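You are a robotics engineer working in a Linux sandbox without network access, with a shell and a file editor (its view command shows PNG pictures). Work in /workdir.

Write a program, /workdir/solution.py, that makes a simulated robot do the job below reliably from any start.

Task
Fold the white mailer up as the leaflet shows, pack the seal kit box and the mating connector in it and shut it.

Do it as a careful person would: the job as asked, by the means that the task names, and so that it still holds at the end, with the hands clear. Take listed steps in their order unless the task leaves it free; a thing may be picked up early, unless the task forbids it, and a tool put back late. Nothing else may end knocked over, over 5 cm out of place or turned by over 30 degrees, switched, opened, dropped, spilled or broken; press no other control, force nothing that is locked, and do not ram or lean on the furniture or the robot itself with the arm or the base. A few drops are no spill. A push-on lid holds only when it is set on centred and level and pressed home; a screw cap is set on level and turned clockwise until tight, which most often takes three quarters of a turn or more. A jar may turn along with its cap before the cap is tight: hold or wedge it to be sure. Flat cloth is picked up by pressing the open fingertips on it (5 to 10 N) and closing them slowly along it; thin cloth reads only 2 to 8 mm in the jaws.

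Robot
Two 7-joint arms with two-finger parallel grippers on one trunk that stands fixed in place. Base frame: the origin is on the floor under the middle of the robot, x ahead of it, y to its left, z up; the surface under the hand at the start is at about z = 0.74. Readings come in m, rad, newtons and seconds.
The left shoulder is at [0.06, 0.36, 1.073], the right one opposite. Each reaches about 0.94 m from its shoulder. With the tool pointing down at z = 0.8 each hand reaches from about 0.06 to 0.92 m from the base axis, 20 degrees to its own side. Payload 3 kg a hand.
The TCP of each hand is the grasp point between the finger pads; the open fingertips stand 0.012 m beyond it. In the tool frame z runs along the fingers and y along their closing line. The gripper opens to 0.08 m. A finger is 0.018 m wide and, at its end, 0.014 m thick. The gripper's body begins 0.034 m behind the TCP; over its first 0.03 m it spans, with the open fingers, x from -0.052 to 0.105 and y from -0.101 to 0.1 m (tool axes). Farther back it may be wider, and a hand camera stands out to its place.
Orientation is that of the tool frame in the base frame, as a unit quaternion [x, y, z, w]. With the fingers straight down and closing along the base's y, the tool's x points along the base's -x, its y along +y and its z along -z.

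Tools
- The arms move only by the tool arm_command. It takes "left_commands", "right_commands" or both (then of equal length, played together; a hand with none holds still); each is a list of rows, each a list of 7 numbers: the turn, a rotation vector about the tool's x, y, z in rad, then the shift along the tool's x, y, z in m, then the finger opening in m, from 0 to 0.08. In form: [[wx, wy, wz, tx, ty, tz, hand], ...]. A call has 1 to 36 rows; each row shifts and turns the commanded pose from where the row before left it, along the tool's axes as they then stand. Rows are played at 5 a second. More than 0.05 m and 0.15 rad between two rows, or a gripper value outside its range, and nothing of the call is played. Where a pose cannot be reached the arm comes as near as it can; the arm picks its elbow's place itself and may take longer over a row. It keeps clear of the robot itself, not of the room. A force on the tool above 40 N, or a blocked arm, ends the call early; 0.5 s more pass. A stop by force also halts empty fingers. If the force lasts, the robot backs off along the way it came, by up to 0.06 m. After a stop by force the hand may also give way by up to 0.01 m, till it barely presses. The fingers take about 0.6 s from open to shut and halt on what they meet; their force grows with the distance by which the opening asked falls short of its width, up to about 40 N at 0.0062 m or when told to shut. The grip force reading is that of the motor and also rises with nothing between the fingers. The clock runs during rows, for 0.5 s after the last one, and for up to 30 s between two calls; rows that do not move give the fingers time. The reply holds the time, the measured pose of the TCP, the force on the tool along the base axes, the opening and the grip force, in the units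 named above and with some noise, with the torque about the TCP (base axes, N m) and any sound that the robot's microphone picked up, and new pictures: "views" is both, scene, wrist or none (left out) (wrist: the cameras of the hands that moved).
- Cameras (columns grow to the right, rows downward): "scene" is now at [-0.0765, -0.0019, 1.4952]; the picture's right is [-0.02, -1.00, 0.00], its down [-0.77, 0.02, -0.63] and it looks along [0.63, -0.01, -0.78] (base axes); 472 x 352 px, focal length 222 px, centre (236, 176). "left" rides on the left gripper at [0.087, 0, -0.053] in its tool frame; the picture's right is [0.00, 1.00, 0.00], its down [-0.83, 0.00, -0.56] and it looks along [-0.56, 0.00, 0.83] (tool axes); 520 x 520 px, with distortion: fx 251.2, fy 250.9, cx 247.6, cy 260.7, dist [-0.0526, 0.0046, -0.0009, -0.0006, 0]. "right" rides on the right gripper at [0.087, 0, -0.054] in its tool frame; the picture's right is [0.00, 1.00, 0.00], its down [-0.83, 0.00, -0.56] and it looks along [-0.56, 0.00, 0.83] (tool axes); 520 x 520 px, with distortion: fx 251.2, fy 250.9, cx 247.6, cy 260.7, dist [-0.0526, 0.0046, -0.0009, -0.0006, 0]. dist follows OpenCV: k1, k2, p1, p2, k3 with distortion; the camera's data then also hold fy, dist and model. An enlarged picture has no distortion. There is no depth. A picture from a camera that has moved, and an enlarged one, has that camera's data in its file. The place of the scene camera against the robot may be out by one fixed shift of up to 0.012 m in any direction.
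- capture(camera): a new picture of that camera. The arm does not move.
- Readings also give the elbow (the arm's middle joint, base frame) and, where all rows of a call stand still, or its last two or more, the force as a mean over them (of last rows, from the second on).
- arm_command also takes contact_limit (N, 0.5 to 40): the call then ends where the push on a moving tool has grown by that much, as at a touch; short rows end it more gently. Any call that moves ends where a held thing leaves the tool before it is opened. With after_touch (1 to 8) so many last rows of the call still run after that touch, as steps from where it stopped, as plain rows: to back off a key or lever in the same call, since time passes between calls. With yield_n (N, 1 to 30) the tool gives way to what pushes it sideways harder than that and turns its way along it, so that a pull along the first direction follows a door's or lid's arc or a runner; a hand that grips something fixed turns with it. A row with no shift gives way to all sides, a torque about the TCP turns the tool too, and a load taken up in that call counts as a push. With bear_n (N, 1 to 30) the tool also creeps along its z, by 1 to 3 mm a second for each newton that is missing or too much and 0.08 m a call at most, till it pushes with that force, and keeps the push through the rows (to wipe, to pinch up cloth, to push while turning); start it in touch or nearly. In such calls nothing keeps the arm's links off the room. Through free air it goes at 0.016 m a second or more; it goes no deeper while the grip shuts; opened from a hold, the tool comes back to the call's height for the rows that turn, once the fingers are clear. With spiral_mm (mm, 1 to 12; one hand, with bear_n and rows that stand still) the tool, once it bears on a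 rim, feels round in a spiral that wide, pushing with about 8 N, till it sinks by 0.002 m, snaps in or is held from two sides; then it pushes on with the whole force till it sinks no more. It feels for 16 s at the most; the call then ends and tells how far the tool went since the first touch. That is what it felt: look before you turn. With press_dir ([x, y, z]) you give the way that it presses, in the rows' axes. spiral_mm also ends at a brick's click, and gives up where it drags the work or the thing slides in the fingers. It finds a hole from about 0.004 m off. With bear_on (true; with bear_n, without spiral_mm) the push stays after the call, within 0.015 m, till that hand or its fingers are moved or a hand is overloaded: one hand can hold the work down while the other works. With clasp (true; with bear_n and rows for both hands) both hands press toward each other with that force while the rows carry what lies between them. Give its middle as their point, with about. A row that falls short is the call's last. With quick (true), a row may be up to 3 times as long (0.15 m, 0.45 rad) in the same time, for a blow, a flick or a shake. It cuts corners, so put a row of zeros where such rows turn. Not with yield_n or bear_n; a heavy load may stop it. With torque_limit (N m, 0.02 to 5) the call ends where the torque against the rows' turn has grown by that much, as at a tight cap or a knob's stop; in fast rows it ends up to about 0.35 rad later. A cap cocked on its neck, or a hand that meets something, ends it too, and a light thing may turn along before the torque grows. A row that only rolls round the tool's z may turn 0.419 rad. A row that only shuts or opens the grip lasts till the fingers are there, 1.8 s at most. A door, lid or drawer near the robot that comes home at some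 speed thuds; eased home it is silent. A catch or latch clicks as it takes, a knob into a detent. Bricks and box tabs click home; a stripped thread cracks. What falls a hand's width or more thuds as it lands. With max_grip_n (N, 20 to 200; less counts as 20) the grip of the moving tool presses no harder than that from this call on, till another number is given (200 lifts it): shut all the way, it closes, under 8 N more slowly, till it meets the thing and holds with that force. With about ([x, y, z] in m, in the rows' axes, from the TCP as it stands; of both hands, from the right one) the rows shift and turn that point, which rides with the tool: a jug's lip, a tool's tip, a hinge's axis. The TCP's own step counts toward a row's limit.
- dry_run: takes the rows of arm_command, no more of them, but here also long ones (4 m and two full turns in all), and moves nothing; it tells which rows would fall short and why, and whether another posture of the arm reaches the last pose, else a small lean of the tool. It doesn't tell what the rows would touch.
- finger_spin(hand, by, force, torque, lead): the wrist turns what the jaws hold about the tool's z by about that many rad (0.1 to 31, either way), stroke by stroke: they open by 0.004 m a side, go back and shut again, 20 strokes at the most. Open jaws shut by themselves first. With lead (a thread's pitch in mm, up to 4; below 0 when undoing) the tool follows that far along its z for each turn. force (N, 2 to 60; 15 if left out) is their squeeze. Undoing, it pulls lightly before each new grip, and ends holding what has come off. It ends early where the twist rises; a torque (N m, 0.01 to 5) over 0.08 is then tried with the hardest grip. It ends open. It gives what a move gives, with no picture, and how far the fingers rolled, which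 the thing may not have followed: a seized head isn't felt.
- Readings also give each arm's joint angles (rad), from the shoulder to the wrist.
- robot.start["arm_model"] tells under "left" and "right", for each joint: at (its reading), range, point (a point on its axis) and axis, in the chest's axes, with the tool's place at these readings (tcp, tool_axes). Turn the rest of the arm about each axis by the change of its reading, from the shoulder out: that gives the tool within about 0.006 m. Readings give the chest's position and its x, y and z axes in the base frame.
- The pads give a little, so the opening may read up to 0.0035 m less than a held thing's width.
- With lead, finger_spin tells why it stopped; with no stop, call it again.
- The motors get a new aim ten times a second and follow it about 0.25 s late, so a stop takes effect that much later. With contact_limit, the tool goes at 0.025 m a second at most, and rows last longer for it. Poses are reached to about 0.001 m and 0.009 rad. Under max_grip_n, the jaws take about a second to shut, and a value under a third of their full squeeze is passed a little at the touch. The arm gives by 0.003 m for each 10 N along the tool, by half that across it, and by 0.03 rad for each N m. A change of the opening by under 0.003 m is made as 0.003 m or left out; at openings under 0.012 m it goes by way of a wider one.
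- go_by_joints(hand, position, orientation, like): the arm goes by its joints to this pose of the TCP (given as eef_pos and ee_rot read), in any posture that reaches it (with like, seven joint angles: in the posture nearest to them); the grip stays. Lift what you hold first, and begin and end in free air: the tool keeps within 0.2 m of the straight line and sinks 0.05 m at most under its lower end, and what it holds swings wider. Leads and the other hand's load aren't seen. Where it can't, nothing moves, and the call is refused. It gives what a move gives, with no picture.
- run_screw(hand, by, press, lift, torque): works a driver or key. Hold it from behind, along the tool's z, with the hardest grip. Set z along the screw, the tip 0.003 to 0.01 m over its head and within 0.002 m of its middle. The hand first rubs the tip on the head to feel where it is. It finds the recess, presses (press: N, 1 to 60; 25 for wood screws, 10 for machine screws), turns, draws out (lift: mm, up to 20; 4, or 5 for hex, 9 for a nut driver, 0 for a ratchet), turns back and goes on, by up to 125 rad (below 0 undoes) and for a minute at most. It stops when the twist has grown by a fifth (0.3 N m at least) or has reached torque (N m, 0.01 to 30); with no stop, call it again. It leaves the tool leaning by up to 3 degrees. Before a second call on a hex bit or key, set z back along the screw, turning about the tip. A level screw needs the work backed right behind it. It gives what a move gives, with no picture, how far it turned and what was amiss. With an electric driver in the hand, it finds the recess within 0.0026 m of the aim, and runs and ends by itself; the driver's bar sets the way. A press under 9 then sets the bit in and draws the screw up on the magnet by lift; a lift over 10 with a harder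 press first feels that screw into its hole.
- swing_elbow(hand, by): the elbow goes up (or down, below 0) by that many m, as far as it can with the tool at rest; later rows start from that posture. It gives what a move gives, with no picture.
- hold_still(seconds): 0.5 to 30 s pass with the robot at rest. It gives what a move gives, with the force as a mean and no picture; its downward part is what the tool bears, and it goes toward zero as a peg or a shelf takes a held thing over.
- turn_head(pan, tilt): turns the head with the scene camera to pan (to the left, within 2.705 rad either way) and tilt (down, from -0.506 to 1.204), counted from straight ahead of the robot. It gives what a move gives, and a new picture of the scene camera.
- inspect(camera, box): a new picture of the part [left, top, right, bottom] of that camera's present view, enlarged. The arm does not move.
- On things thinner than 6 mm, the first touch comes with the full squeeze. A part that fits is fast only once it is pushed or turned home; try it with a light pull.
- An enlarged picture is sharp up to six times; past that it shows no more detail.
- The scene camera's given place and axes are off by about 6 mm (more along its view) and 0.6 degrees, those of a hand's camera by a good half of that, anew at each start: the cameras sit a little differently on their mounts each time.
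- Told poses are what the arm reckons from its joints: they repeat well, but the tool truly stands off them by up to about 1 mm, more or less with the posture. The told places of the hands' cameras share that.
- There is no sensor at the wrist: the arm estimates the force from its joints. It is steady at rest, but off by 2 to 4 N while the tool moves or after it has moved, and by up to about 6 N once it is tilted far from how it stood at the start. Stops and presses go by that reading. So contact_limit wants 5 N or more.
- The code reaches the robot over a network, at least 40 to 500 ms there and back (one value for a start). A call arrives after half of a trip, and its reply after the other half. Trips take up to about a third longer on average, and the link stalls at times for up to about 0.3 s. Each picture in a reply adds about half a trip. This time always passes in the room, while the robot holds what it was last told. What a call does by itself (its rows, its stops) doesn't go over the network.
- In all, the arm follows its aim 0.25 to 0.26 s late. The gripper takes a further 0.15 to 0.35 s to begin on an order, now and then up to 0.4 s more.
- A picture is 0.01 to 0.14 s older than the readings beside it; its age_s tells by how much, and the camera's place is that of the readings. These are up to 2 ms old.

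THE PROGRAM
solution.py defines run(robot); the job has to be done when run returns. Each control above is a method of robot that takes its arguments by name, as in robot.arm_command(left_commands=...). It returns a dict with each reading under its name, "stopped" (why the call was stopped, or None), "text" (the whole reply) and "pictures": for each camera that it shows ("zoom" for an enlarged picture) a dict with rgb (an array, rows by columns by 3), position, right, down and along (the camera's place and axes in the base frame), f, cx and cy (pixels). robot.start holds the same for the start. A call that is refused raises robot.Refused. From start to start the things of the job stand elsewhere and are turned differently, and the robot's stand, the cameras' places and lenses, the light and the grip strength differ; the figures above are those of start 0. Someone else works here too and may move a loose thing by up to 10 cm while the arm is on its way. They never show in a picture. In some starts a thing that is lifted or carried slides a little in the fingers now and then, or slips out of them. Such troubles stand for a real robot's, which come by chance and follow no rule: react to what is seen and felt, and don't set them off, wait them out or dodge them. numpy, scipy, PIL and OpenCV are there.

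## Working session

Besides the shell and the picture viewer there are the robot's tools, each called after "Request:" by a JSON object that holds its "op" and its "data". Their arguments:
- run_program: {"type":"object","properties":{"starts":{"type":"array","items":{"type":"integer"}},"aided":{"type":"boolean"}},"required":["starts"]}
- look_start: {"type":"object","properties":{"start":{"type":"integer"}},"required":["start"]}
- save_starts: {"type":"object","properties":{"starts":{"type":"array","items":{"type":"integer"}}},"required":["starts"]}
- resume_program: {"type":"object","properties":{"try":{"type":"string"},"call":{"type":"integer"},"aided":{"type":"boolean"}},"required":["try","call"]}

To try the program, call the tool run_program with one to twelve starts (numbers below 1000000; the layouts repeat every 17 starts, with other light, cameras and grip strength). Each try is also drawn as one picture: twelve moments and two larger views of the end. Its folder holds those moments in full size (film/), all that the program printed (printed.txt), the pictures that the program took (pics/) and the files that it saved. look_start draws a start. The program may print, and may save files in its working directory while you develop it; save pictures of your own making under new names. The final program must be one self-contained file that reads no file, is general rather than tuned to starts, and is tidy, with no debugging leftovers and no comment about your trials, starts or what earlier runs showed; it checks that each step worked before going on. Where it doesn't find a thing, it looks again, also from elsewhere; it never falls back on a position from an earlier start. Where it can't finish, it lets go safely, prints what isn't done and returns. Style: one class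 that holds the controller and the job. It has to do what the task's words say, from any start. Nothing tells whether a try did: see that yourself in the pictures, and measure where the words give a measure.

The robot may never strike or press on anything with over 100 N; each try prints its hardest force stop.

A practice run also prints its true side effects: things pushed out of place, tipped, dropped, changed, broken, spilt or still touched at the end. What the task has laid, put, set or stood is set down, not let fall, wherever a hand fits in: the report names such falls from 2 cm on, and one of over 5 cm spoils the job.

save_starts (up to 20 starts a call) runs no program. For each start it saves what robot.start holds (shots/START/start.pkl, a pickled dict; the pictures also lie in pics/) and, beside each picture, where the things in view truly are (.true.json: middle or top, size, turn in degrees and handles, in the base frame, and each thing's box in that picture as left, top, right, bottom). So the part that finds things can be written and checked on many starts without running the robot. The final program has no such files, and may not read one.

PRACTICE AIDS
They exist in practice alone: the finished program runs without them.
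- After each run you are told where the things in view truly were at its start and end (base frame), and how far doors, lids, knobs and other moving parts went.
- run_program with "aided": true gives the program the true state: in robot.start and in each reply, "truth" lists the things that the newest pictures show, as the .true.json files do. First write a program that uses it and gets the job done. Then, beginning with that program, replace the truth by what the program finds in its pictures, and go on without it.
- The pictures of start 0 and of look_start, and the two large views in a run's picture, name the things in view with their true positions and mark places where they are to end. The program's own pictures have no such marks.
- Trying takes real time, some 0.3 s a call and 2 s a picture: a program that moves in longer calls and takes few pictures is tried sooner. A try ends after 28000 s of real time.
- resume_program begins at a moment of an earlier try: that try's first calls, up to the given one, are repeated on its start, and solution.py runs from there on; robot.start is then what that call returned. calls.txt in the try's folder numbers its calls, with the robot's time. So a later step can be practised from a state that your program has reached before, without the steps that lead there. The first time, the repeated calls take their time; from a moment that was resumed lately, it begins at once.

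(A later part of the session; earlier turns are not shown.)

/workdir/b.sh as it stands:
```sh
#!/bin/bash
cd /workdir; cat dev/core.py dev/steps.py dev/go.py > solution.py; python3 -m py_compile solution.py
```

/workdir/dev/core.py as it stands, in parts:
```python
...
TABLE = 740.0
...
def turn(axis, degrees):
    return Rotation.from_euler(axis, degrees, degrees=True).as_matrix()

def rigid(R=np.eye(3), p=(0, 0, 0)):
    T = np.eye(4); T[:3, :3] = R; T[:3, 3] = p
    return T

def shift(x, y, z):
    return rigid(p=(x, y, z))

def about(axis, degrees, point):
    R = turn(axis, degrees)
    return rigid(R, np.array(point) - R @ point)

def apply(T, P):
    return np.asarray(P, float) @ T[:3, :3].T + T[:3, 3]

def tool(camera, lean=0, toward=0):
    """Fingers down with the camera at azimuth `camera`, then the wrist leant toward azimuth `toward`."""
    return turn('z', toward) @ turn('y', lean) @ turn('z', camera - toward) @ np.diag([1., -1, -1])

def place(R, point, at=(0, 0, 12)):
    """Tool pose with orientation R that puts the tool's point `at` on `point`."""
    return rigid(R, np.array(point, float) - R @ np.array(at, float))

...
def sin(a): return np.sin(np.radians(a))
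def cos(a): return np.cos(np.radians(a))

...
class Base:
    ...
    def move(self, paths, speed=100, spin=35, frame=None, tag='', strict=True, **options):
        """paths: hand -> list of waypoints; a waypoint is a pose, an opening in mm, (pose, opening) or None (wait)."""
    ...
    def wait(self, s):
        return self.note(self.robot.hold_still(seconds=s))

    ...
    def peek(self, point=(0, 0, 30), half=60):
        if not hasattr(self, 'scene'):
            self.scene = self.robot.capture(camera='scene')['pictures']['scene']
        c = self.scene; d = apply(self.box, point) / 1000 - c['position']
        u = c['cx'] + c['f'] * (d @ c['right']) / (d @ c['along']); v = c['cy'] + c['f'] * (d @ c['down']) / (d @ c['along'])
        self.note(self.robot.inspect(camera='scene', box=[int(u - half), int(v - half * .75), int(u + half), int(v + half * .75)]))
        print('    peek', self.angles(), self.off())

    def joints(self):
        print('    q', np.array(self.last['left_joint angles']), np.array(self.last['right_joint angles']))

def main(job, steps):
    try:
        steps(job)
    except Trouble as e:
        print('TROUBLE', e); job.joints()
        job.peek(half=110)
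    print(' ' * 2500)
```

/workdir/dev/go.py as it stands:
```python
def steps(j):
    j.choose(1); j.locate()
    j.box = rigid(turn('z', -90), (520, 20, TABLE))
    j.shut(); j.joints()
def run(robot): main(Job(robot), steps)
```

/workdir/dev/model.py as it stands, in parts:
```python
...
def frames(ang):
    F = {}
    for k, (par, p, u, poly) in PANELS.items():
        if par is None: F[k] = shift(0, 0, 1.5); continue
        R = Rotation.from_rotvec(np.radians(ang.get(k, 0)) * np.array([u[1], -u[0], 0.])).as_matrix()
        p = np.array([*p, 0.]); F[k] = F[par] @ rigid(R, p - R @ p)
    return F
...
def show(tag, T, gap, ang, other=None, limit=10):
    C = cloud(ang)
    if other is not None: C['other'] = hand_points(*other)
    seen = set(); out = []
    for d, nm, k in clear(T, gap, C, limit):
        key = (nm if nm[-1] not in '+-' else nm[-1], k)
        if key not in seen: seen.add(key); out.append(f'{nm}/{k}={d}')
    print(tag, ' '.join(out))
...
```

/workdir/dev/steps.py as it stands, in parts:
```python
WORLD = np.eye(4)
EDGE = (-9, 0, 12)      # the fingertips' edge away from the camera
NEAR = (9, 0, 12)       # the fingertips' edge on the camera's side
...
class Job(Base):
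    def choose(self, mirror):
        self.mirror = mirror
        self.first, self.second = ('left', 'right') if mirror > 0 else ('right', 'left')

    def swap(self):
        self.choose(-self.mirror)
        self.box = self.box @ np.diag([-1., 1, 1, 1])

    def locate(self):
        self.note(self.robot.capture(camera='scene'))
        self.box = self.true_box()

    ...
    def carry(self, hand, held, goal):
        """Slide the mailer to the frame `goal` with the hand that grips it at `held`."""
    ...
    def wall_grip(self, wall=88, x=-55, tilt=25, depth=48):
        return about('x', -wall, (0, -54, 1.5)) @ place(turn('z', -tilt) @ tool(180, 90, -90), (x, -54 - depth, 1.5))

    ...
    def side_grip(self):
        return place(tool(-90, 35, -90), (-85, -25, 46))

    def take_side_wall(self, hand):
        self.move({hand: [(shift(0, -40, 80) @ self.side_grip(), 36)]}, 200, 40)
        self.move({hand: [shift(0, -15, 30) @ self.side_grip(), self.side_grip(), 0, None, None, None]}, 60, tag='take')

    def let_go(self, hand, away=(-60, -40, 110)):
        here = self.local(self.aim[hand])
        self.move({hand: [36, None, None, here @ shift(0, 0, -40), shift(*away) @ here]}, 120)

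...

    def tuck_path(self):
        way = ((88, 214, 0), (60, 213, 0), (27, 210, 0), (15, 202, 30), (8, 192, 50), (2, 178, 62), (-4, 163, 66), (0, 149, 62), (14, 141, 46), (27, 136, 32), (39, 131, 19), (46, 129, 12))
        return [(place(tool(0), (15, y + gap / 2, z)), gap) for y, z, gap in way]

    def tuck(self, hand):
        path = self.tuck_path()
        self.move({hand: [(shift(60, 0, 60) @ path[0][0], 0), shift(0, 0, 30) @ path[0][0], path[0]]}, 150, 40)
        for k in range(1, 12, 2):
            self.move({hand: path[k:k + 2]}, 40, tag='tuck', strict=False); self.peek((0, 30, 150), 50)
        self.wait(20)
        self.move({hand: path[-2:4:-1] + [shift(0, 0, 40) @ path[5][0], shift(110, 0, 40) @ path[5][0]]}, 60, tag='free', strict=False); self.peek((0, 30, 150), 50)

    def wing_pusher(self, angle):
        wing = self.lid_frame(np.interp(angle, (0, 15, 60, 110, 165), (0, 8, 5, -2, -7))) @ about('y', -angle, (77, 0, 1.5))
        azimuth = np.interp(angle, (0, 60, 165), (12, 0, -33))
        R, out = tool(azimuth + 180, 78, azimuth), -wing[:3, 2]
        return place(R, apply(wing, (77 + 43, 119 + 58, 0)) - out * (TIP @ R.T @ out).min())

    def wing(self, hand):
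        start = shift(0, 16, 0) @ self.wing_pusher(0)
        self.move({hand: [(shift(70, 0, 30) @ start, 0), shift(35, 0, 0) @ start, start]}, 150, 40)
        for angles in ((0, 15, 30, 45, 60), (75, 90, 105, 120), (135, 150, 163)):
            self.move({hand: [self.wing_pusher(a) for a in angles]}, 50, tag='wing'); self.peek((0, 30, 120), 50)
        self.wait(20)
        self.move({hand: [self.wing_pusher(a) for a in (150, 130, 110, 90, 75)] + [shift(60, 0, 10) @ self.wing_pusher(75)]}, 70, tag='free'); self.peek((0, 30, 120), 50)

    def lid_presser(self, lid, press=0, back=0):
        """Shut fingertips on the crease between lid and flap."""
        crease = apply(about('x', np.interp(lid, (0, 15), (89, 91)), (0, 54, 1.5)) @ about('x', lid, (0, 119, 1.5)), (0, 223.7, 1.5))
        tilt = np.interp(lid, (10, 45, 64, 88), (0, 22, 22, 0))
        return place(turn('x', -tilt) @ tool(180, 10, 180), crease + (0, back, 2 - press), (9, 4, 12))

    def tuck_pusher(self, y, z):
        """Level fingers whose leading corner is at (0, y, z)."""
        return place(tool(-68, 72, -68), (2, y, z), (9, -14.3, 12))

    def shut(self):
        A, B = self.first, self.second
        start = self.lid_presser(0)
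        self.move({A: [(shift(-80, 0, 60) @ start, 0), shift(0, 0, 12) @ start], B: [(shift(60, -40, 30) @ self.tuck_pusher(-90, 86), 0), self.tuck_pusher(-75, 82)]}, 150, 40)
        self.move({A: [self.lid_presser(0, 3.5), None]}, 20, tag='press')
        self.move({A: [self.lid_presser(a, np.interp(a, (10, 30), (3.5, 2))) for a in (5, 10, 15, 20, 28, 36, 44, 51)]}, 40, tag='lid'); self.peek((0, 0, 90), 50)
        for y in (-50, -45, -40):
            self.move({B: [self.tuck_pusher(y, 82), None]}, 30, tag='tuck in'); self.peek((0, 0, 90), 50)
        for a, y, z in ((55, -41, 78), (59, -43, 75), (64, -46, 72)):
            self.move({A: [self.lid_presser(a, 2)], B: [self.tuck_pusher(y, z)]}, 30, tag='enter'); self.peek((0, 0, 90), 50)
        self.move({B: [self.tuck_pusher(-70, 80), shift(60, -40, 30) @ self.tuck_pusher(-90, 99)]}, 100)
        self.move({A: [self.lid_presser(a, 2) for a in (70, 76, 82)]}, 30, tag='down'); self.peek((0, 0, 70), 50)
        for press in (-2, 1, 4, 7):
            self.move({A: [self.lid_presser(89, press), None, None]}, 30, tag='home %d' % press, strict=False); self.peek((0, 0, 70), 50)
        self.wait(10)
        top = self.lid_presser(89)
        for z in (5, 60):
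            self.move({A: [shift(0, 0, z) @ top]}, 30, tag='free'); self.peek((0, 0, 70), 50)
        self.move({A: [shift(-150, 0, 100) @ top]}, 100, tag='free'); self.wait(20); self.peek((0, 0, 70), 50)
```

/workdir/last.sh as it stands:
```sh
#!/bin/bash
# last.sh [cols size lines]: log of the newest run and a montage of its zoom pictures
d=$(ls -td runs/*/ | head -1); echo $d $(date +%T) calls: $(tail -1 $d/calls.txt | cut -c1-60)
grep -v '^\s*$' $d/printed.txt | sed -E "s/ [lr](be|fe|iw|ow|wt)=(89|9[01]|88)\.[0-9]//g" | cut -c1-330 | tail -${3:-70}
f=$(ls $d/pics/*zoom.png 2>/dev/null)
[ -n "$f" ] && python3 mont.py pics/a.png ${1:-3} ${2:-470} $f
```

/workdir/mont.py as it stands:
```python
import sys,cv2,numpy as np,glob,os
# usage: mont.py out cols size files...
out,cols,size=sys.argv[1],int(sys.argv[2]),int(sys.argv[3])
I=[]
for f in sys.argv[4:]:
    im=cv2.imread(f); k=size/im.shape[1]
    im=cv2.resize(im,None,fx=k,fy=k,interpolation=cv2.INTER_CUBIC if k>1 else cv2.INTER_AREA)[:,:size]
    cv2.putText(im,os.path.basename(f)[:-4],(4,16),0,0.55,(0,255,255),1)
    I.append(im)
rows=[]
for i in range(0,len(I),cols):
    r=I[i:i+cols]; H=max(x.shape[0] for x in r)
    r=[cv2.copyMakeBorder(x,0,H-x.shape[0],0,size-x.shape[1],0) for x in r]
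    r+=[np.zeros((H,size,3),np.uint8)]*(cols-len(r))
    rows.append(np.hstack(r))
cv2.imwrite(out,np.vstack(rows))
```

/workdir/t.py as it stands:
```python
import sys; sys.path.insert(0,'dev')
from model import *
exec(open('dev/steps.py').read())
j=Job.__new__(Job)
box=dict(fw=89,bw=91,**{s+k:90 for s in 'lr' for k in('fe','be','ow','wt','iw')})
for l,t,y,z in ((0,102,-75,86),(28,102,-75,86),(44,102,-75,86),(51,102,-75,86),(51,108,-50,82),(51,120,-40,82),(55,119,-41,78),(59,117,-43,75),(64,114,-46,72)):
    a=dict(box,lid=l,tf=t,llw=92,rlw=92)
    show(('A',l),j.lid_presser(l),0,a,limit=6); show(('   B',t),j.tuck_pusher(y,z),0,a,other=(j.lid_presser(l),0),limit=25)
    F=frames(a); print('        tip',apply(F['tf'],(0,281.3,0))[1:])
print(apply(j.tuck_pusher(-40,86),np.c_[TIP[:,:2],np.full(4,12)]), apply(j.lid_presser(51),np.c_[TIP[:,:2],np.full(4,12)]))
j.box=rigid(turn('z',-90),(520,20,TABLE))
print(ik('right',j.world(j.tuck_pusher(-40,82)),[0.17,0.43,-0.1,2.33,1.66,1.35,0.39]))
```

```bash
cd /workdir && python3 - <<'E'
s=open('dev/steps.py').read()
s=s.replace("place(tool(-68, 72, -68), (2, y, z), (9, -14.3, 12))","place(tool(130, 78, -50), (25, y, z), (-9, 14.3, 12))")
s=s.replace("(0, 223.7, 1.5))","(20, 223.7, 1.5))").replace("place(turn('x', -tilt) @ tool(180, 10, 180), crease + (0, back, 2 - press), (9, 4, 12))","place(turn('x', -tilt) @ tool(140), crease + (0, 3 + back, 2 - press - 3 * np.tan(np.radians(tilt))))")
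s=s.replace("((55, -41, 78), (59, -43, 75), (64, -46, 72))","((55, -41, 80), (59, -43, 77), (63, -45, 76))")
open('dev/steps.py','w').write(s)
E
sed -i 's/(55,119,-41,78),(59,117,-43,75),(64,114,-46,72)/(55,118,-41,80),(59,116,-43,77),(63,113,-45,76)/' t.py
python3 t.py  | cut -c1-150; ./b.sh
```

```text
('A', 0) tip-/lid=0.5 tip-/tf=0.5 tip+/tf=2.2 tip+/lid=2.3
('   B', 102) 
        tip [ -5.09 158.22]
('A', 28) tip+/lid=0.5 tip+/tf=0.5 tip-/lid=0.5 tip-/tf=0.5
('   B', 102) 
        tip [-41.37 120.27]
('A', 44) tip+/lid=0.4 tip+/tf=0.4 tip-/lid=0.4 tip-/tf=0.4
('   B', 102) tip+/tf=19.7
        tip [-52.54  92.22]
('A', 51) tip+/lid=0.4 tip+/tf=0.4 tip-/lid=0.4 tip-/tf=0.4
('   B', 102) tip+/tf=19.7
        tip [-54.89  79.18]
('A', 51) tip+/lid=0.4 tip+/tf=0.4 tip-/lid=0.4 tip-/tf=0.4
('   B', 108) tip+/tf=1.3 tip-/tf=9.6 body/row=12.9 body/rwt=13.4 body/fw=14.1 tip+/fw=14.5 tip-/fw=15.0 body/riw=15.8 body/rfe=16.0 body/tf=17.9 body
        tip [-49.34  76.82]
('A', 51) tip+/lid=0.4 tip+/tf=0.4 tip-/lid=0.4 tip-/tf=0.4
('   B', 120) tip+/tf=1.8 tip-/tf=10.7 body/row=12.7 body/rwt=12.7 body/riw=12.9 body/fw=13.3 body/rlw=13.7 body/tf=13.9 tip-/fw=14.5 body/rfe=15.5 ti
        tip [-37.66  73.91]
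('A', 55) tip+/lid=0.4 tip+/tf=0.4 tip-/lid=0.4 tip-/tf=0.4
('   B', 118) tip+/tf=0.3 tip-/tf=9.0 body/row=10.7 body/rwt=10.7 body/riw=11.0 body/fw=11.3 body/lid=11.4 body/tf=12.1 tip-/fw=12.5 body/rlw=13.3 tip
        tip [-39.96  67.75]
('A', 59) tip+/lid=0.4 tip+/tf=0.4 tip-/lid=0.4 tip-/tf=0.4
('   B', 116) tip+/tf=-0.2 body/row=7.7 body/rwt=7.7 body/fw=8.3 tip-/tf=8.4 body/lid=8.6 body/riw=8.7 tip-/fw=9.5 tip+/fw=9.9 body/rfe=10.3 body/tf=1
        tip [-41.83  61.38]
('A', 63) tip+/lid=0.4 tip+/tf=0.4 tip-/lid=0.4 tip-/tf=0.4
('   B', 113) tip+/tf=-0.7 body/row=6.7 body/rwt=6.7 body/lid=6.9 body/fw=7.4 tip-/tf=7.7 tip-/fw=8.5 tip+/fw=8.6 body/riw=8.7 body/rfe=9.4 body/tf=10
        tip [-44.25  54.87]
[[  3.09 -58.38  86.  ]
 [ 25.   -40.    86.  ]
 [  0.69 -55.52 103.61]
 [ 22.59 -37.13 103.61]] [[ 17.7  -42.16 138.01]
 [ 36.09 -21.85 129.8 ]
 [  3.91 -31.43 133.67]
 [ 22.3  -11.12 125.47]]
(array([-0.68,  1.18,  1.06,  2.5 ,  2.86,  1.05, -0.98]), 0.0006856276973696592, array([[  60.  , -360.  , 1073.  ],
       [  60.  , -360.  , 1073.  ],
       [ 287.75, -543.91, 1192.08],
       [ 344.78, -497.35, 1154.8 ],
       [ 363.09, -180.26,  923.89],
       [ 363.09, -180.26,  923.89],
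       [ 388.3 ,  -63.26,  854.05]]))
```

Request:
{"op": "resume_program", "data": {"try": "041_start12", "call": 207, "aided": true}}

```text
start 12: the program ran to its end; ended at 733 s after 37 calls; force stops 0; side effects: none; picture: runs/043_start12/film.png
truly, at the start (base frame, m): white mailer middle [0.43, -0.058, 0.741], turned -157.0 degrees; seal kit box middle [0.468, 0.414, 0.749], turned -141.0 degrees; white mailer inside top [0.432, -0.062, 0.743], turned -157.0 degrees; mating connector middle [0.389, -0.343, 0.75], turned 89.0 degrees; white mailer left lid wing middle [0.591, -0.176, 0.741], turned to 0.0 degrees (shut 90.0, open 0.0); white mailer tuck flap middle [0.53, -0.29, 0.741], turned to -0.0 degrees (shut 90.0, open 0.0); white mailer lid middle [0.498, -0.216, 0.741], turned to -0.0 degrees (shut 90.0, open 0.0); white mailer left front ear middle [0.497, 0.063, 0.741], turned to -0.0 degrees (shut 90.0, open 0.0); white mailer left back ear middle [0.564, -0.094, 0.741], turned to 0.0 degrees (shut 90.0, open 0.0); white mailer left inner wall middle [0.607, 0.018, 0.741], turned to 0.0 degrees (shut 90.0, open 0.0); white mailer back wall middle [0.465, -0.138, 0.741], turned to -0.0 degrees (shut 90.0, open 0.0); white mailer left wall top middle [0.575, 0.004, 0.741], turned to 0.0 degrees (shut 90.0, open 0.0); white mailer right lid wing middle [0.406, -0.256, 0.741], turned to 0.0 degrees (shut 90.0, open 0.0); white mailer left outer wall middle [0.542, -0.011, 0.741], turned to -0.0 degrees (shut 90.0, open 0.0); white mailer front wall middle [0.396, 0.021, 0.741], turned to 0.0 degrees (shut 90.0, open 0.0); white mailer right back ear middle [0.364, -0.18, 0.741], turned to 0.0 degrees (shut 90.0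, open 0.0)
truly, at the end (base frame, m): white mailer middle [0.517, 0.019, 0.741], turned -90.0 degrees; seal kit box middle [0.468, 0.414, 0.749], turned -141.0 degrees; white mailer left wall top middle [0.517, 0.104, 0.807], turned to 87.7 degrees (shut 90.0, open 0.0); white mailer left lid wing middle [0.513, 0.093, 0.805], turned to 97.1 degrees (shut 90.0, open 0.0); white mailer tuck flap middle [0.47, 0.019, 0.818], turned to 105.2 degrees (shut 90.0, open 0.0); white mailer left front ear middle [0.487, 0.104, 0.773], turned to 89.5 degrees (shut 90.0, open 0.0); white mailer right front ear middle [0.487, -0.066, 0.773], turned to 89.5 degrees (shut 90.0, open 0.0); white mailer left outer wall middle [0.517, 0.108, 0.774], turned to 89.6 degrees (shut 90.0, open 0.0); white mailer right lid wing middle [0.513, -0.055, 0.805], turned to 96.9 degrees (shut 90.0, open 0.0); white mailer left inner wall middle [0.517, 0.101, 0.775], turned to 91.7 degrees (shut 90.0, open 0.0); white mailer front wall middle [0.463, 0.019, 0.774], turned to 89.8 degrees (shut 90.0, open 0.0); white mailer right wall top middle [0.517, -0.066, 0.807], turned to 88.1 degrees (shut 90.0, open 0.0); white mailer lid middle [0.522, 0.019, 0.827], turned to 66.3 degrees (shut 90.0, open 0.0); white mailer right inner wall middle [0.517, -0.062, 0.775], turned to 91.3 degrees (shut 90.0, open 0.0); white mailer right outer wall middle [0.517, -0.069, 0.774], turned to 89.6 degrees (shut 90.0, open 0.0); white mailer back wall middle [0.571, 0.019, 0.774], turned to 90.8 degrees (shut 90.0, open 0.0)
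truly, parts that move: white mailer left lid wing turns from 90 (shut) to 0 (open) degrees: 0 at the start, 0 to 97.1 on the way, 97.1 at the end; white mailer tuck flap turns from 90 (shut) to 0 (open) degrees: -0 at the start, -0 to 111.3 on the way, 105.2 at the end; white mailer lid turns from 90 (shut) to 0 (open) degrees: -0 at the start, -1.2 to 90.3 on the way, 66.3 at the end; white mailer left front ear turns from 90 (shut) to 0 (open) degrees: -0 at the start, -0 to 89.5 on the way, 89.5 at the end; white mailer left back ear turns from 90 (shut) to 0 (open) degrees: 0 at the start, 0 to 0 on the way, 0 at the end; white mailer left inner wall turns from 90 (shut) to 0 (open) degrees: 0 at the start, 0 to 91.7 on the way, 91.7 at the end; white mailer back wall turns from 90 (shut) to 0 (open) degrees: -0 at the start, -0 to 91.2 on the way, 90.8 at the end; white mailer left wall top turns from 90 (shut) to 0 (open) degrees: 0 at the start, 0 to 87.7 on the way, 87.7 at the end
```

```bash
cd /workdir && ./last.sh 5 320 60 | grep -v peek
```

```text
runs/043_start12/ 19:48:08 calls: 244 733.3 s inspect
[668] press l: e=[-0.9  2.   2.8] F=[ 0 -1  9] g=0.0 | bw=89.3 fw=89.4 llw=97.1 lwt=87.7 rlw=97.0 tf=102.2 off(-1,1,0)
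[672] lid l: e=[0.2 0.9 0.9] F=[-1  1  4] g=0.0 | bw=91.2 fw=89.4 llw=97.1 lwt=87.7 lid=51.8 rlw=97.0 tf=101.9 off(-0,3,0)
[675] tuck in r: e=[ 0.5 -0.6  1.1] F=[0 1 1] g=0.0 | bw=91.2 fw=89.4 llw=97.1 lwt=87.7 lid=52.0 rlw=97.0 tf=101.9 off(-0,3,0)
[676] tuck in r: e=[ 0.  -0.9  0.9] F=[-1  1  1] g=0.0 | bw=91.2 fw=89.4 llw=97.1 lwt=87.7 lid=52.2 rlw=96.9 tf=106.1 off(0,4,0)
[678] tuck in r: e=[ 0.4 -1.2  0.8] F=[-1  1  0] g=0.0 | bw=91.2 fw=89.4 llw=97.1 lwt=87.7 lid=52.1 rlw=96.9 tf=111.2 off(0,4,1)
[679] enter l: e=[0.1 0.7 0.2] F=[3 0 3] g=0.0 r: e=[ 0.  -0.7  0.8] F=[-1  1  2] g=0.0 | bw=91.2 fw=89.4 llw=97.1 lwt=87.7 lid=56.2 rlw=96.9 tf=111.2 off(0,3,1)
[680] enter l: e=[-0.   1.1  0.3] F=[0 2 4] g=0.0 r: e=[ 0.5 -0.3  1. ] F=[0 1 1] g=0.0 | bw=91.2 fw=89.4 llw=97.1 lwt=87.7 lid=60.1 rlw=96.9 tf=108.9 off(0,4,0)
[682] enter l: e=[-0.4  1.4  0.4] F=[1 1 4] g=0.0 r: e=[-0.2 -0.5  0.9] F=[0 1 1] g=0.0 | bw=91.2 fw=89.4 llw=97.1 lwt=87.7 lid=64.1 rlw=96.9 tf=105.8 off(-0,3,1)
[686] down l: e=[-0.2  1.6  0.6] F=[1 0 4] g=0.0 | bw=91.2 fw=89.4 llw=97.1 lwt=87.7 lid=82.4 rlw=96.9 tf=101.4 off(-0,1,1)
[689] home -2 l: e=[0.5 0.9 0. ] F=[1 1 3] g=0.0 | bw=91.2 fw=89.4 llw=97.1 lwt=87.7 lid=87.7 rlw=96.9 tf=101.3 off(1,1,0)
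[691] home 1 l: e=[ 0.5  1.  -0.3] F=[0 0 4] g=0.0 | bw=91.2 fw=89.4 llw=97.1 lwt=87.7 lid=89.6 rlw=96.9 tf=101.2 off(1,1,0)
[693] home 4 l: e=[0.3 1.3 2.3] F=[-2  0 10] g=0.0 | bw=91.2 fw=89.5 llw=97.1 lwt=87.7 lid=89.8 rlw=96.9 tf=101.2 off(1,1,0)
[695] home 7 l: e=[0.7 2.3 5.2] F=[-1 -2 15] g=0.0 | bw=90.8 fw=89.9 llw=97.1 lwt=87.7 lid=90.3 rlw=96.9 tf=101.2 off(1,1,0)
[707] free l: e=[ 0.1  1.  -0.5] F=[-1  0  2] g=0.0 | bw=90.8 fw=89.8 llw=97.1 lwt=87.7 lid=86.8 rlw=96.9 tf=101.2 off(1,-0,0)
[710] free l: e=[-0.5  1.2 -1. ] F=[-1  1 -1] g=0.0 | bw=90.8 fw=89.8 llw=97.1 lwt=87.7 lid=66.3 rlw=96.9 tf=105.2 off(1,-3,0)
[712] free l: e=[-1.1  0.1 -1.3] F=[1 0 1] g=0.0 | fw=89.8 llw=97.1 lwt=87.7 lid=66.3 rlw=96.9 tf=105.2 off(1,-3,0)
    q [ 0.95 -0.   -0.48  2.52 -0.    0.62 -1.79] [-0.99  1.07  1.18  2.88  2.85  1.12 -1.02]
```

```bash
cd /workdir && grep -v '^\s*$' runs/041_start12/printed.txt | sed -E "s/ [lr](be|fe|iw|ow|wt)=(8[789]|9[01])\.[0-9]//g" | cut -c1-420 | head -16; sed -n 164,184p runs/041_start12/calls.txt | tr '\n' ';'
```

```text
[534] tuck l: e=[0.5 9.6 0.9] F=[-1  5  4] g=0.0 | bw=90.7 fw=89.6 llw=74.2 lid=6.9 tf=7.0 off(0,0,0) z=2 tilt=2 left hand out of reach, approached as far as the arm can: row 9 (row 9: the arm would meet the other arm; short by 0.007 m and 0.0 rad)
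    peek bw=90.7 fw=89.6 llw=74.2 lid=6.9 tf=7.0 off(0,0,0) z=2 tilt=2
[536] tuck l: e=[ 0.9  4.1 17.8] F=[-1  7  2] g=29.3 | bw=89.7 fw=89.5 llw=74.2 lid=9.0 tf=21.8 off(1,0,-1) z=4 tilt=3 left hand out of reach, approached as far as the arm can: row 1 (row 1: the arm would meet the other arm; short by 0.005 m and 0.0 rad)
    peek bw=89.7 fw=89.5 llw=74.2 lid=9.0 tf=21.8 off(1,0,-1) z=4 tilt=3
[538] tuck l: e=[ 0.3  5.4 37.3] F=[0 5 4] g=61.7 | bw=89.3 fw=89.5 llw=74.3 lid=9.6 tf=47.8 off(1,-1,-1) z=4 tilt=3 left hand out of reach, approached as far as the arm can: row 3 (row 3: the arm would meet the other arm; short by 0.006 m and 0.0 rad)
    peek bw=89.3 fw=89.5 llw=74.3 lid=9.6 tf=47.8 off(1,-1,-1) z=4 tilt=3
[541] tuck l: e=[-1.2 -5.2 22. ] F=[-1  1  8] g=62.2 | bw=90.1 fw=88.2 llw=74.3 lid=10.5 tf=93.6 off(1,-1,-0) left hand out of reach, approached as far as the arm can: row 6 (row 6: the arm would meet the other arm; short by 0.005 m and 0.0 rad)
    peek bw=90.2 fw=88.2 llw=74.3 lid=10.5 tf=93.6 off(1,-1,-0)
[544] tuck l: e=[-0.2 -1.3 -0.1] F=[ 1 -3  9] g=17.6 | bw=89.7 fw=89.2 llw=74.3 tf=160.3 off(-1,-0,1)
    peek bw=89.7 fw=89.2 llw=74.3 tf=160.3 off(-1,-0,1)
[545] tuck l: e=[ 0.9 -0.9 -1.7] F=[ 0 -2  4] g=12.0 | bw=89.6 fw=88.3 llw=74.3 tf=168.9 off(-1,0,0) z=2 tilt=1 stopped in row 1 (left hand): the held thing left the tool; the commanded pose is now the measured one
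    peek bw=89.6 fw=88.3 llw=74.3 tf=168.9 off(-1,0,0) z=2 tilt=1
[569] free l: e=[-110.3   -0.4  -27.6] F=[-1  2  2] g=62.4 | bw=89.5 fw=88.7 llw=74.3 tf=102.4 off(-1,0,0) z=2 tilt=1 left hand out of reach, approached as far as the arm can: row 10 (row 10: the arm would meet the other arm; short by 0.008 m and 0.0 rad)
    peek bw=89.5 fw=88.7 llw=74.3 tf=102.4 off(-1,0,0) z=2 tilt=1
    q [-0.3   0.46  0.94  2.03 -0.48  0.88 -0.67] [ 0.55  0.41  0.16  2.35  1.28  0.26 -2.12]
[578] wing l: e=[ 1.2 -0.7 -0.2] F=[-1  2  0] g=0.0 | fw=88.8 llw=74.3 off(-1,0,0) z=2 tilt=1
164 526.6 s inspect;165 526.9 s capture;166 527.9 s arm_command;167 532.0 s arm_command;168 534.5 s arm_command;169 534.7 s capture;170 535.0 s inspect;171 536.5 s arm_command;172 536.7 s inspect;173 538.1 s arm_command;174 538.3 s inspect;175 540.9 s arm_command;176 541.1 s inspect;177 543.9 s arm_command;178 544.0 s inspect;179 545.3 s arm_command;180 545.5 s inspect;181 566.3 s hold_still;182 569.0 s arm_command;183 569.2 s inspect;184 575.2 s arm_command;
```

```bash
cd /workdir && python3 - <<'E'
s=open('dev/steps.py').read()
i=s.index("    def tuck_path(");k=s.index("    def wing_pusher(")
s=s[:i]+'''    def tuck_path(self):
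        way = ((88, 214, 0), (60, 213, 0), (27, 210, 0), (15, 202, 30), (8, 192, 50), (2, 178, 62), (-3, 163, 66), (2, 148, 62))
        return [(place(tool(0, 28, 0), (25, y + gap / 2, z), NEAR), gap) for y, z, gap in way]

    def tuck(self, hand):
        path = self.tuck_path()
        self.move({hand: [(shift(60, 0, 60) @ path[0][0], 0), shift(0, 0, 30) @ path[0][0], path[0]]}, 150, 40)
        self.move({hand: path[1:5]}, 40, tag='tuck', strict=False); self.peek((0, 30, 150), 50)
        self.move({hand: path[5:]}, 40, tag='tuck', strict=False); self.peek((0, 30, 150), 50)
        self.wait(15)
        self.move({hand: path[-2:3:-1] + [shift(0, 0, 35) @ path[4][0], shift(110, 0, 35) @ path[4][0]]}, 60, tag='free', strict=False); self.peek((0, 30, 150), 50)

'''+s[k:]
i=s.index("    def lid_presser(")
s=s[:i]+'''    def lid_presser(self, lid, press=0):
        """Jaws wide open: one fingertip backs the box, the other lies on the lid."""
        heel = np.array((0, 54.7, 55))
        slope = 89 - lid
        above = (heel[1] - 53) * sin(slope) + (heel[2] - 66.5) * cos(slope) - 1.5 + press
        return place(tool(0, slope + np.degrees(np.arcsin(-above / 80)), 90), heel, (0, -40, 12))

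    def tuck_pusher(self, lid, tuck, radius=44, off=0):
        """Fingertips spread across the outside of the flap."""
        flap = about('x', 90.5, (0, 54, 1.5)) @ about('x', lid, (0, 119, 1.5)) @ about('x', tuck, (0, 223.7, 1.5))
        return place(tool(90, np.clip(lid + tuck - 75, 40, 84), -90), apply(flap, (0, 223.7 + radius, -off)), EDGE)

    def shut(self, presser, pusher):
        start = self.tuck_pusher(0, 68)
        self.move({pusher: [(shift(0, -60, 50) @ start, 40), shift(0, 0, 15) @ start], presser: [(shift(0, 130, 80) @ self.lid_presser(26), 80)]}, 150, 40)
        self.move({pusher: [self.tuck_pusher(*a) for a in ((0, 68), (10, 70), (20, 71), (29, 74))]}, 30, tag='lower'); self.peek((0, 0, 110), 60)
        self.move({presser: [shift(0, 50, 10) @ self.lid_presser(26), self.lid_presser(26)]}, 60, tag='brace'); self.peek((0, 0, 110), 60)
        for stage in (((34, 80, 44), (40, 91, 44)), ((45, 102, 44), (49, 111, 44)), ((53, 116, 44),), ((57, 115, 44),), ((61, 112, 42), (65, 108, 36))):
            self.move({pusher: [self.tuck_pusher(*a) for a in stage], presser: [self.lid_presser(a[0]) for a in stage]}, 25, tag='enter'); self.peek((0, 0, 90), 60)
        last = self.tuck_pusher(65, 108, 36)
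        self.move({pusher: [shift(0, -25, 2) @ last, shift(0, -80, 60) @ last]}, 80, tag='off'); self.peek((0, 0, 90), 60)
        self.move({presser: [self.lid_presser(a) for a in (70, 76, 82)]}, 30, 15, tag='down'); self.peek((0, 0, 70), 50)
        for press in (0, 3, 6):
            self.move({presser: [self.lid_presser(89, press), None, None]}, 30, 15, tag='home %d' % press, strict=False); self.peek((0, 0, 70), 50)
        self.wait(20)
        top = self.lid_presser(89)
        self.move({presser: [shift(0, 2, 0) @ top, shift(0, 6, 60) @ top, shift(0, 120, 100) @ top]}, 40, tag='free'); self.peek((0, 0, 70), 50)
        self.wait(30); self.peek((0, 0, 70), 50)
        self.wait(30); self.peek((0, 0, 70), 50)
'''
open('dev/steps.py','w').write(s)
open('dev/go.py','w').write('''def steps(j):
    j.choose(-1); j.locate()
    j.box = rigid(turn('z', -90), (520, 20, TABLE)) @ np.diag([-1., 1, 1, 1])
    A, B = j.first, j.second
    j.gap[A] = 0
    j.move({A: [j.wall_grip()]})
    j.tuck(B); j.joints()
    j.wing(B); j.joints()
    j.let_go(A, (-130, -40, 110))
    j.swap(); A, B = j.first, j.second
    j.take_side_wall(A); j.joints()
    j.wing(B); j.joints()
    j.move({B: [(place(tool(180, 30, -90), (500, -260, TABLE + 200)), 80)]}, 150, 40, frame=WORLD); j.joints()
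    j.carry(A, j.side_grip(), rigid(turn('z', -172), (510, 0, TABLE))); j.joints()
    j.let_go(A, (0, -110, 110))
    j.move({A: [place(tool(180, 30, 90), (500, 200, TABLE + 240))]}, 150, 40, frame=WORLD); j.joints()
    j.peek(); j.locate()
    j.shut(B, A); j.joints()
def run(robot): main(Job(robot), steps)
''')
E
cat > t.py <<'E'
import sys; sys.path.insert(0,'dev')
from model import *
exec(open('dev/steps.py').read())
j=Job.__new__(Job)
box=dict(fw=89,bw=90.5,**{s+k:90 for s in 'lr' for k in('fe','be','ow','wt','iw')})
for (T,g),l,t in zip(j.tuck_path(),(0,5,10,10,10,10,10,7),(0,0,20,38,52,70,90,112)):
    show((l,t),T,g,dict(box,lid=l,tf=t),other=(j.wall_grip(),0),limit=10)
for l,t,s in ((0,68,44),(29,74,44),(34,80,44),(40,91,44),(45,102,44),(49,111,44),(53,116,44),(57,115,44),(61,112,42),(65,108,36),(89,90,0)):
    a=dict(box,lid=l,tf=t,llw=92,rlw=92)
    if l: show(('P',l),j.lid_presser(l),80,a,limit=10)
    if s: show(('   B',t),j.tuck_pusher(l,t,s),40,a,other=(j.lid_presser(max(l,26)),80),limit=20)
    F=frames(a); print('        tip',apply(F['tf'],(0,281.3,0))[1:], apply(j.tuck_pusher(l,t,s),EDGE))
E
python3 t.py  | cut -c1-170; ./b.sh
```

```text
(0, 0) 
(5, 0) mid+/tf=-0.1
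(10, 20) tip+/tf=1.2
(10, 38) tip+/tf=1.1
(10, 52) tip+/tf=0.6
(10, 70) tip+/tf=-0.3
(10, 90) tip+/tf=0.0
(7, 112) tip+/tf=-0.3
('   B', 68) tip+/tf=1.0 tip-/tf=1.0 tip+/other=15.8 tip-/other=15.8
        tip [ -1.07 192.3 ] [  0.    12.13 188.72]
('P', 29) tip+/lid=-0.8 tip-/bw=-0.2 tip-/lid=9.4
('   B', 74) tip+/tf=0.7 tip-/tf=0.7
        tip [-54.13 144.18] [  0.   -41.26 148.81]
('P', 34) tip+/lid=-0.8 tip-/bw=-0.2 tip-/lid=9.1
('   B', 80) tip+/tf=0.5 tip-/tf=0.5
        tip [-58.28 128.9 ] [  0.   -46.53 135.9 ]
('P', 40) tip+/lid=-0.8 tip-/bw=-0.2 tip-/lid=8.6
('   B', 91) tip+/tf=0.5 tip-/tf=0.5
        tip [-57.7  107.95] [  0.   -48.51 118.08]
('P', 45) tip+/lid=-0.8 tip-/bw=-0.2 tip-/lid=8.1
('   B', 102) tip+/tf=0.5 tip-/tf=0.5
        tip [-52.19  91.3 ] [  0.   -46.15 103.58]
('P', 49) tip+/lid=-0.8 tip-/bw=-0.2 tip-/lid=7.7
('   B', 111) tip+/tf=0.4 tip-/tf=0.4
        tip [-45.41  80.2 ] [  0.   -42.28  93.52]
('P', 53) tip+/lid=-0.8 tip-/bw=-0.2 tip-/lid=7.3
('   B', 116) tip+/tf=0.2 tip-/tf=0.2 tip+/fw=19.7 tip-/fw=19.7
        tip [-41.23  72.14] [  0.   -40.22  85.79]
('P', 57) tip+/lid=-0.8 tip-/bw=-0.2 tip-/lid=6.8
('   B', 115) tip+/tf=0.1 tip-/tf=0.1 tip+/fw=13.1 tip-/fw=13.1
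        tip [-42.39  65.65] [  0.   -42.1   79.33]
('P', 61) tip+/lid=-0.5 tip-/bw=-0.2 tip-/lid=6.3
('   B', 112) tip+/tf=0.0 tip-/tf=0.0 tip+/fw=8.4 tip-/fw=8.4
        tip [-45.1   59.23] [  0.   -44.82  74.9 ]
('P', 65) tip+/lid=-0.2 tip-/bw=-0.2 tip-/lid=5.7
('   B', 108) tip+/tf=-0.0 tip-/tf=-0.0 tip+/fw=7.6 tip-/fw=7.6 tip+/lid=16.2 tip-/lid=16.2
        tip [-48.36  52.69] [  0.   -47.41  74.32]
('P', 89) tip+/lid=-0.6 tip-/bw=-0.3 tip-/lid=1.6
        tip [-51.77   9.81] [  0.   -52.76  67.42]
```

Request:
{"op": "resume_program", "data": {"try": "040_start12", "call": 164, "aided": true}}

```text
start 12: the program ran to its end; ended at 656 s after 38 calls; force stops 0; side effects: none; picture: runs/044_start12/film.png
truly, at the start (base frame, m): white mailer middle [0.43, -0.058, 0.741], turned -157.0 degrees; seal kit box middle [0.468, 0.414, 0.749], turned -141.0 degrees; white mailer inside top [0.432, -0.062, 0.743], turned -157.0 degrees; mating connector middle [0.389, -0.343, 0.75], turned 89.0 degrees; white mailer left lid wing middle [0.591, -0.176, 0.741], turned to 0.0 degrees (shut 90.0, open 0.0); white mailer tuck flap middle [0.53, -0.29, 0.741], turned to -0.0 degrees (shut 90.0, open 0.0); white mailer lid middle [0.498, -0.216, 0.741], turned to -0.0 degrees (shut 90.0, open 0.0); white mailer left front ear middle [0.497, 0.063, 0.741], turned to -0.0 degrees (shut 90.0, open 0.0); white mailer left back ear middle [0.564, -0.094, 0.741], turned to 0.0 degrees (shut 90.0, open 0.0); white mailer left inner wall middle [0.607, 0.018, 0.741], turned to 0.0 degrees (shut 90.0, open 0.0); white mailer back wall middle [0.465, -0.138, 0.741], turned to -0.0 degrees (shut 90.0, open 0.0); white mailer left wall top middle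 [0.575, 0.004, 0.741], turned to 0.0 degrees (shut 90.0, open 0.0); white mailer right lid wing middle [0.406, -0.256, 0.741], turned to 0.0 degrees (shut 90.0, open 0.0); white mailer left outer wall middle [0.542, -0.011, 0.741], turned to -0.0 degrees (shut 90.0, open 0.0); white mailer front wall middle [0.396, 0.021, 0.741], turned to 0.0 degrees (shut 90.0, open 0.0); white mailer right back ear middle [0.364, -0.18, 0.741], turned to 0.0 degrees (shut 90.0, open 0.0)
truly, at the end (base frame, m): white mailer middle [0.511, 0.001, 0.741], turned -172.0 degrees; seal kit box middle [0.468, 0.414, 0.749], turned -141.0 degrees; white mailer inside top [0.512, -0.003, 0.743], turned -172.0 degrees; mating connector middle [0.389, -0.343, 0.75], turned 89.0 degrees; white mailer left wall top middle [0.596, 0.013, 0.807], turned to 88.2 degrees (shut 90.0, open 0.0); white mailer left front ear middle [0.591, 0.044, 0.773], turned to 89.5 degrees (shut 90.0, open 0.0); white mailer left inner wall middle [0.592, 0.013, 0.775], turned to 91.1 degrees (shut 90.0, open 0.0); white mailer left outer wall middle [0.599, 0.014, 0.774], turned to 89.6 degrees (shut 90.0, open 0.0); white mailer left lid wing middle [0.589, -0.02, 0.86], turned to 98.4 degrees (shut 90.0, open 0.0); white mailer front wall middle [0.504, 0.055, 0.774], turned to 89.5 degrees (shut 90.0, open 0.0); white mailer lid middle [0.519, -0.054, 0.859], turned to -1.1 degrees (shut 90.0, open 0.0); white mailer tuck flap middle [0.516, -0.029, 0.923], turned to 67.5 degrees (shut 90.0, open 0.0); white mailer back wall middle [0.519, -0.052, 0.774], turned to 89.5 degrees (shut 90.0, open 0.0); white mailer right wall top middle [0.427, -0.011, 0.807], turned to 88.1 degrees (shut 90.0, open 0.0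); white mailer right lid wing middle [0.442, -0.041, 0.86], turned to 96.6 degrees (shut 90.0, open 0.0); white mailer right outer wall middle [0.424, -0.011, 0.774], turned to 89.6 degrees (shut 90.0, open 0.0)
truly, parts that move: white mailer left lid wing turns from 90 (shut) to 0 (open) degrees: 0 at the start, 0 to 166.1 on the way, 98.4 at the end; white mailer tuck flap turns from 90 (shut) to 0 (open) degrees: -0 at the start, -0 to 113.9 on the way, 67.5 at the end; white mailer lid turns from 90 (shut) to 0 (open) degrees: -0 at the start, -4.2 to 10.3 on the way, -1.1 at the end; white mailer left front ear turns from 90 (shut) to 0 (open) degrees: -0 at the start, -0 to 90 on the way, 89.5 at the end; white mailer left back ear turns from 90 (shut) to 0 (open) degrees: 0 at the start, 0 to 90 on the way, 89.5 at the end; white mailer left inner wall turns from 90 (shut) to 0 (open) degrees: 0 at the start, 0 to 91.2 on the way, 91.1 at the end; white mailer back wall turns from 90 (shut) to 0 (open) degrees: -0 at the start, -0 to 91.2 on the way, 89.5 at the end; white mailer left wall top turns from 90 (shut) to 0 (open) degrees: 0 at the start, 0 to 89.8 on the way, 88.2 at the end
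```

```bash
cd /workdir && sed -i 's/=(89|9\[01\]|88)/=(8[789]|9[01])/' last.sh && ./last.sh 6 270 90 | grep -v peek | cut -c1-230; grep peek $(ls -td runs/*/ | head -1)/printed.txt | tail -3
```

```text
runs/044_start12/ 19:59:46 calls: 202 655.9 s inspect
[535] tuck l: e=[0.3 0.4 2. ] F=[-1  3  5] g=49.4 | bw=89.7 fw=89.2 llw=74.3 lid=9.8 tf=50.2 off(1,-2,-0) z=2 tilt=1
[538] tuck l: e=[0.1 0.4 1.9] F=[-1  0  5] g=62.2 | bw=90.3 fw=88.2 llw=74.3 lid=10.3 tf=113.5 off(0,-1,0)
[559] free l: e=[ 0.4 -0.3  0.9] F=[-2 -1  2] g=50.2 | bw=90.5 fw=88.9 llw=74.3 tf=67.8 off(-0,-0,0) z=2 tilt=1
    q [-0.04  0.04  0.34  2.32  0.69  0.75 -1.77] [ 0.56  0.41  0.15  2.35  1.26  0.26 -2.1 ]
[568] wing l: e=[ 0.8 -0.2  0.9] F=[0 1 0] g=0.0 | bw=90.5 fw=88.9 llw=74.3 tf=67.8 off(-0,-0,0) z=2 tilt=1
[570] wing l: e=[0.4 0.4 0.6] F=[ 2  0 -1] g=0.0 | bw=90.5 fw=89.2 llw=129.0 tf=67.8 off(-1,0,0) z=2 tilt=1
[572] wing l: e=[ 1.2 -0.5  0.3] F=[0 0 0] g=0.0 | bw=89.3 fw=88.2 llw=166.1 lid=-4.2 tf=67.7 off(-1,0,1)
[596] free l: e=[0.5 0.2 0.7] F=[ 0 -1 -2] g=0.0 | bw=89.1 fw=88.6 llw=98.9 tf=67.7 off(-0,-0,0) z=2 tilt=1
    q [-0.19  0.44  0.17  2.33  1.51  1.29  0.39] [ 0.56  0.41  0.15  2.35  1.26  0.26 -2.1 ]
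[608] take l: e=[0.3 1.4 0.8] F=[0 2 3] g=9.6 | bw=89.2 fw=89.0 llw=98.9 tf=67.6 off(0,0,0)
    q [ 1.32  0.63 -0.55  2.58  0.41 -0.41  0.52] [ 0.44 -0.14  0.01  2.75  0.91  0.47 -1.93]
[617] wing r: e=[ 0.1 -0.3  0.2] F=[ 0  2 -2] g=0.0 | bw=91.2 fw=89.4 llw=98.9 lid=7.4 tf=67.6 off(1,-2,-1) z=2 tilt=1
[620] wing r: e=[ 1.4 -0.4  0.1] F=[2 2 0] g=0.0 | fw=89.4 llw=98.9 rlw=118.2 off(0,0,0) z=4 tilt=2
[621] wing r: e=[ 0.6 -1.  -0.8] F=[2 0 2] g=0.0 | fw=89.4 llw=98.8 lid=-4.2 rlw=161.3 tf=67.6 off(-1,2,1) z=2 tilt=1
[645] free r: e=[-0.7 -0.9  1. ] F=[ 1  1 -1] g=0.0 | bw=89.2 fw=89.4 llw=98.8 rlw=97.1 off(0,1,1)
    q [ 1.32  0.63 -0.55  2.58  0.41 -0.41  0.51] [ 0.16  0.42 -0.09  2.34  1.67  1.34  0.39]
    q [ 1.32  0.63 -0.55  2.58  0.41 -0.41  0.51] [ 0.23 -0.09 -0.16  2.54  0.74  0.8  -0.48]
[653] carry l: e=[-0.3  1.6  1.4] F=[1 0 2] g=9.6 | bw=89.5 fw=89.5 llw=98.4 tf=67.5 off(19,-9,-82)
    q [ 0.03  1.    0.38  1.43 -2.67 -0.58  1.54] [ 0.23 -0.09 -0.16  2.54  0.74  0.8  -0.47]
[656]  l: e=[  0.4  69.5 -62. ] F=[-1  1  1] g=35.6 | bw=89.5 fw=89.5 llw=98.4 rlw=96.6 tf=67.5 off(-2,-1,0) left hand out of reach, approached as far as the arm can: row 7 (row 7: joint 5, 6 at its end (1 is at the shoulder); sho
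TROUBLE out of reach
    q [-0.16  0.89  0.56  1.57 -2.85 -0.57  1.64] [ 0.23 -0.09 -0.15  2.54  0.74  0.8  -0.47]
    peek fw=89.4 lbe=90.0 lfe=90.0 liw=91.1 llw=98.8 low=90.4 lwt=89.3 lid=-4.2 riw=91.2 rlw=161.6 rwt=88.2 tf=67.6 off(-1,2,1) z=2 tilt=1
    peek bw=89.2 fw=89.4 lbe=89.5 lfe=89.5 liw=91.2 llw=98.8 low=89.6 lwt=89.2 riw=91.2 rlw=97.1 row=89.6 rwt=88.1 off(0,1,1)
    peek bw=89.5 fw=89.5 lbe=89.5 lfe=89.5 liw=91.1 llw=98.4 low=89.6 lwt=88.2 rlw=96.6 rwt=88.1 tf=67.5 off(-2,-1,0)
```

```bash
cd /workdir && sed -n 174,192p runs/044_start12/calls.txt | tr '\n' ';'; cat > dev/go.py <<'E'
def steps(j):
    j.choose(-1); j.locate()
    j.box = rigid(turn('z', -90), (520, 20, TABLE)) @ np.diag([-1., 1, 1, 1])
    A, B = j.first, j.second
    j.gap[A] = 0
    j.move({A: [j.wall_grip()], B: [(place(tool(180, 20, 90), (500, 300, TABLE + 240)) if 0 else None)]})
    j.move({B: [place(tool(-150, 15, 90), (500, 280, TABLE + 220))]}, 150, 40, frame=WORLD); j.joints()
    j.carry(A, j.wall_grip(), rigid(turn('z', -55) , (520, 10, TABLE)) @ np.diag([-1., 1, 1, 1])); j.joints()
    j.let_go(A, (-130, -40, 110)); j.joints()
    j.swap(); A, B = j.first, j.second
    j.take_side_wall(A); j.joints()
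    j.wing(B); j.joints()
    j.move({B: [(place(tool(120, 30, -90), (480, -380, TABLE + 200)), 40)]}, 150, 40, frame=WORLD); j.joints()
    j.carry(A, j.side_grip(), rigid(turn('z', -5), (520, 0, TABLE))); j.joints()
    j.let_go(A, (0, -60, 190)); j.joints()
    j.move({A: [place(tool(180, 0, 90), (450, 0, TABLE + 260)), place(tool(180, 30, 90), (500, 200, TABLE + 260))]}, 150, 40, frame=WORLD); j.joints()
    j.peek(); j.locate()
    j.shut(A, B); j.joints()
def run(robot): main(Job(robot), steps)
E
python3 - <<'E'
s=open('/workdir/dev/steps.py').read()
s=s.replace("return place(tool(0, slope + np","return place(tool(180, slope + np").replace("heel, (0, -40, 12))","heel, (0, 40, 12))")
open('/workdir/dev/steps.py','w').write(s)
E
python3 t.py | grep "'P'" | head -3; ./b.sh
```

```text
174 558.8 s arm_command;175 559.0 s inspect;176 565.0 s arm_command;177 567.9 s arm_command;178 568.1 s inspect;179 570.3 s arm_command;180 570.5 s inspect;181 572.1 s arm_command;182 572.3 s inspect;183 593.1 s hold_still;184 596.0 s arm_command;185 596.2 s inspect;186 599.8 s arm_command;187 604.4 s arm_command;188 608.3 s arm_command;189 614.2 s arm_command;190 617.1 s arm_command;191 617.3 s inspect;192 619.5 s arm_command;('P', 29) tip-/lid=-0.8 tip+/bw=-0.2 tip+/lid=9.4
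('P', 34) tip-/lid=-0.8 tip+/bw=-0.2 tip+/lid=9.1
('P', 40) tip-/lid=-0.8 tip+/bw=-0.2 tip+/lid=8.6
```

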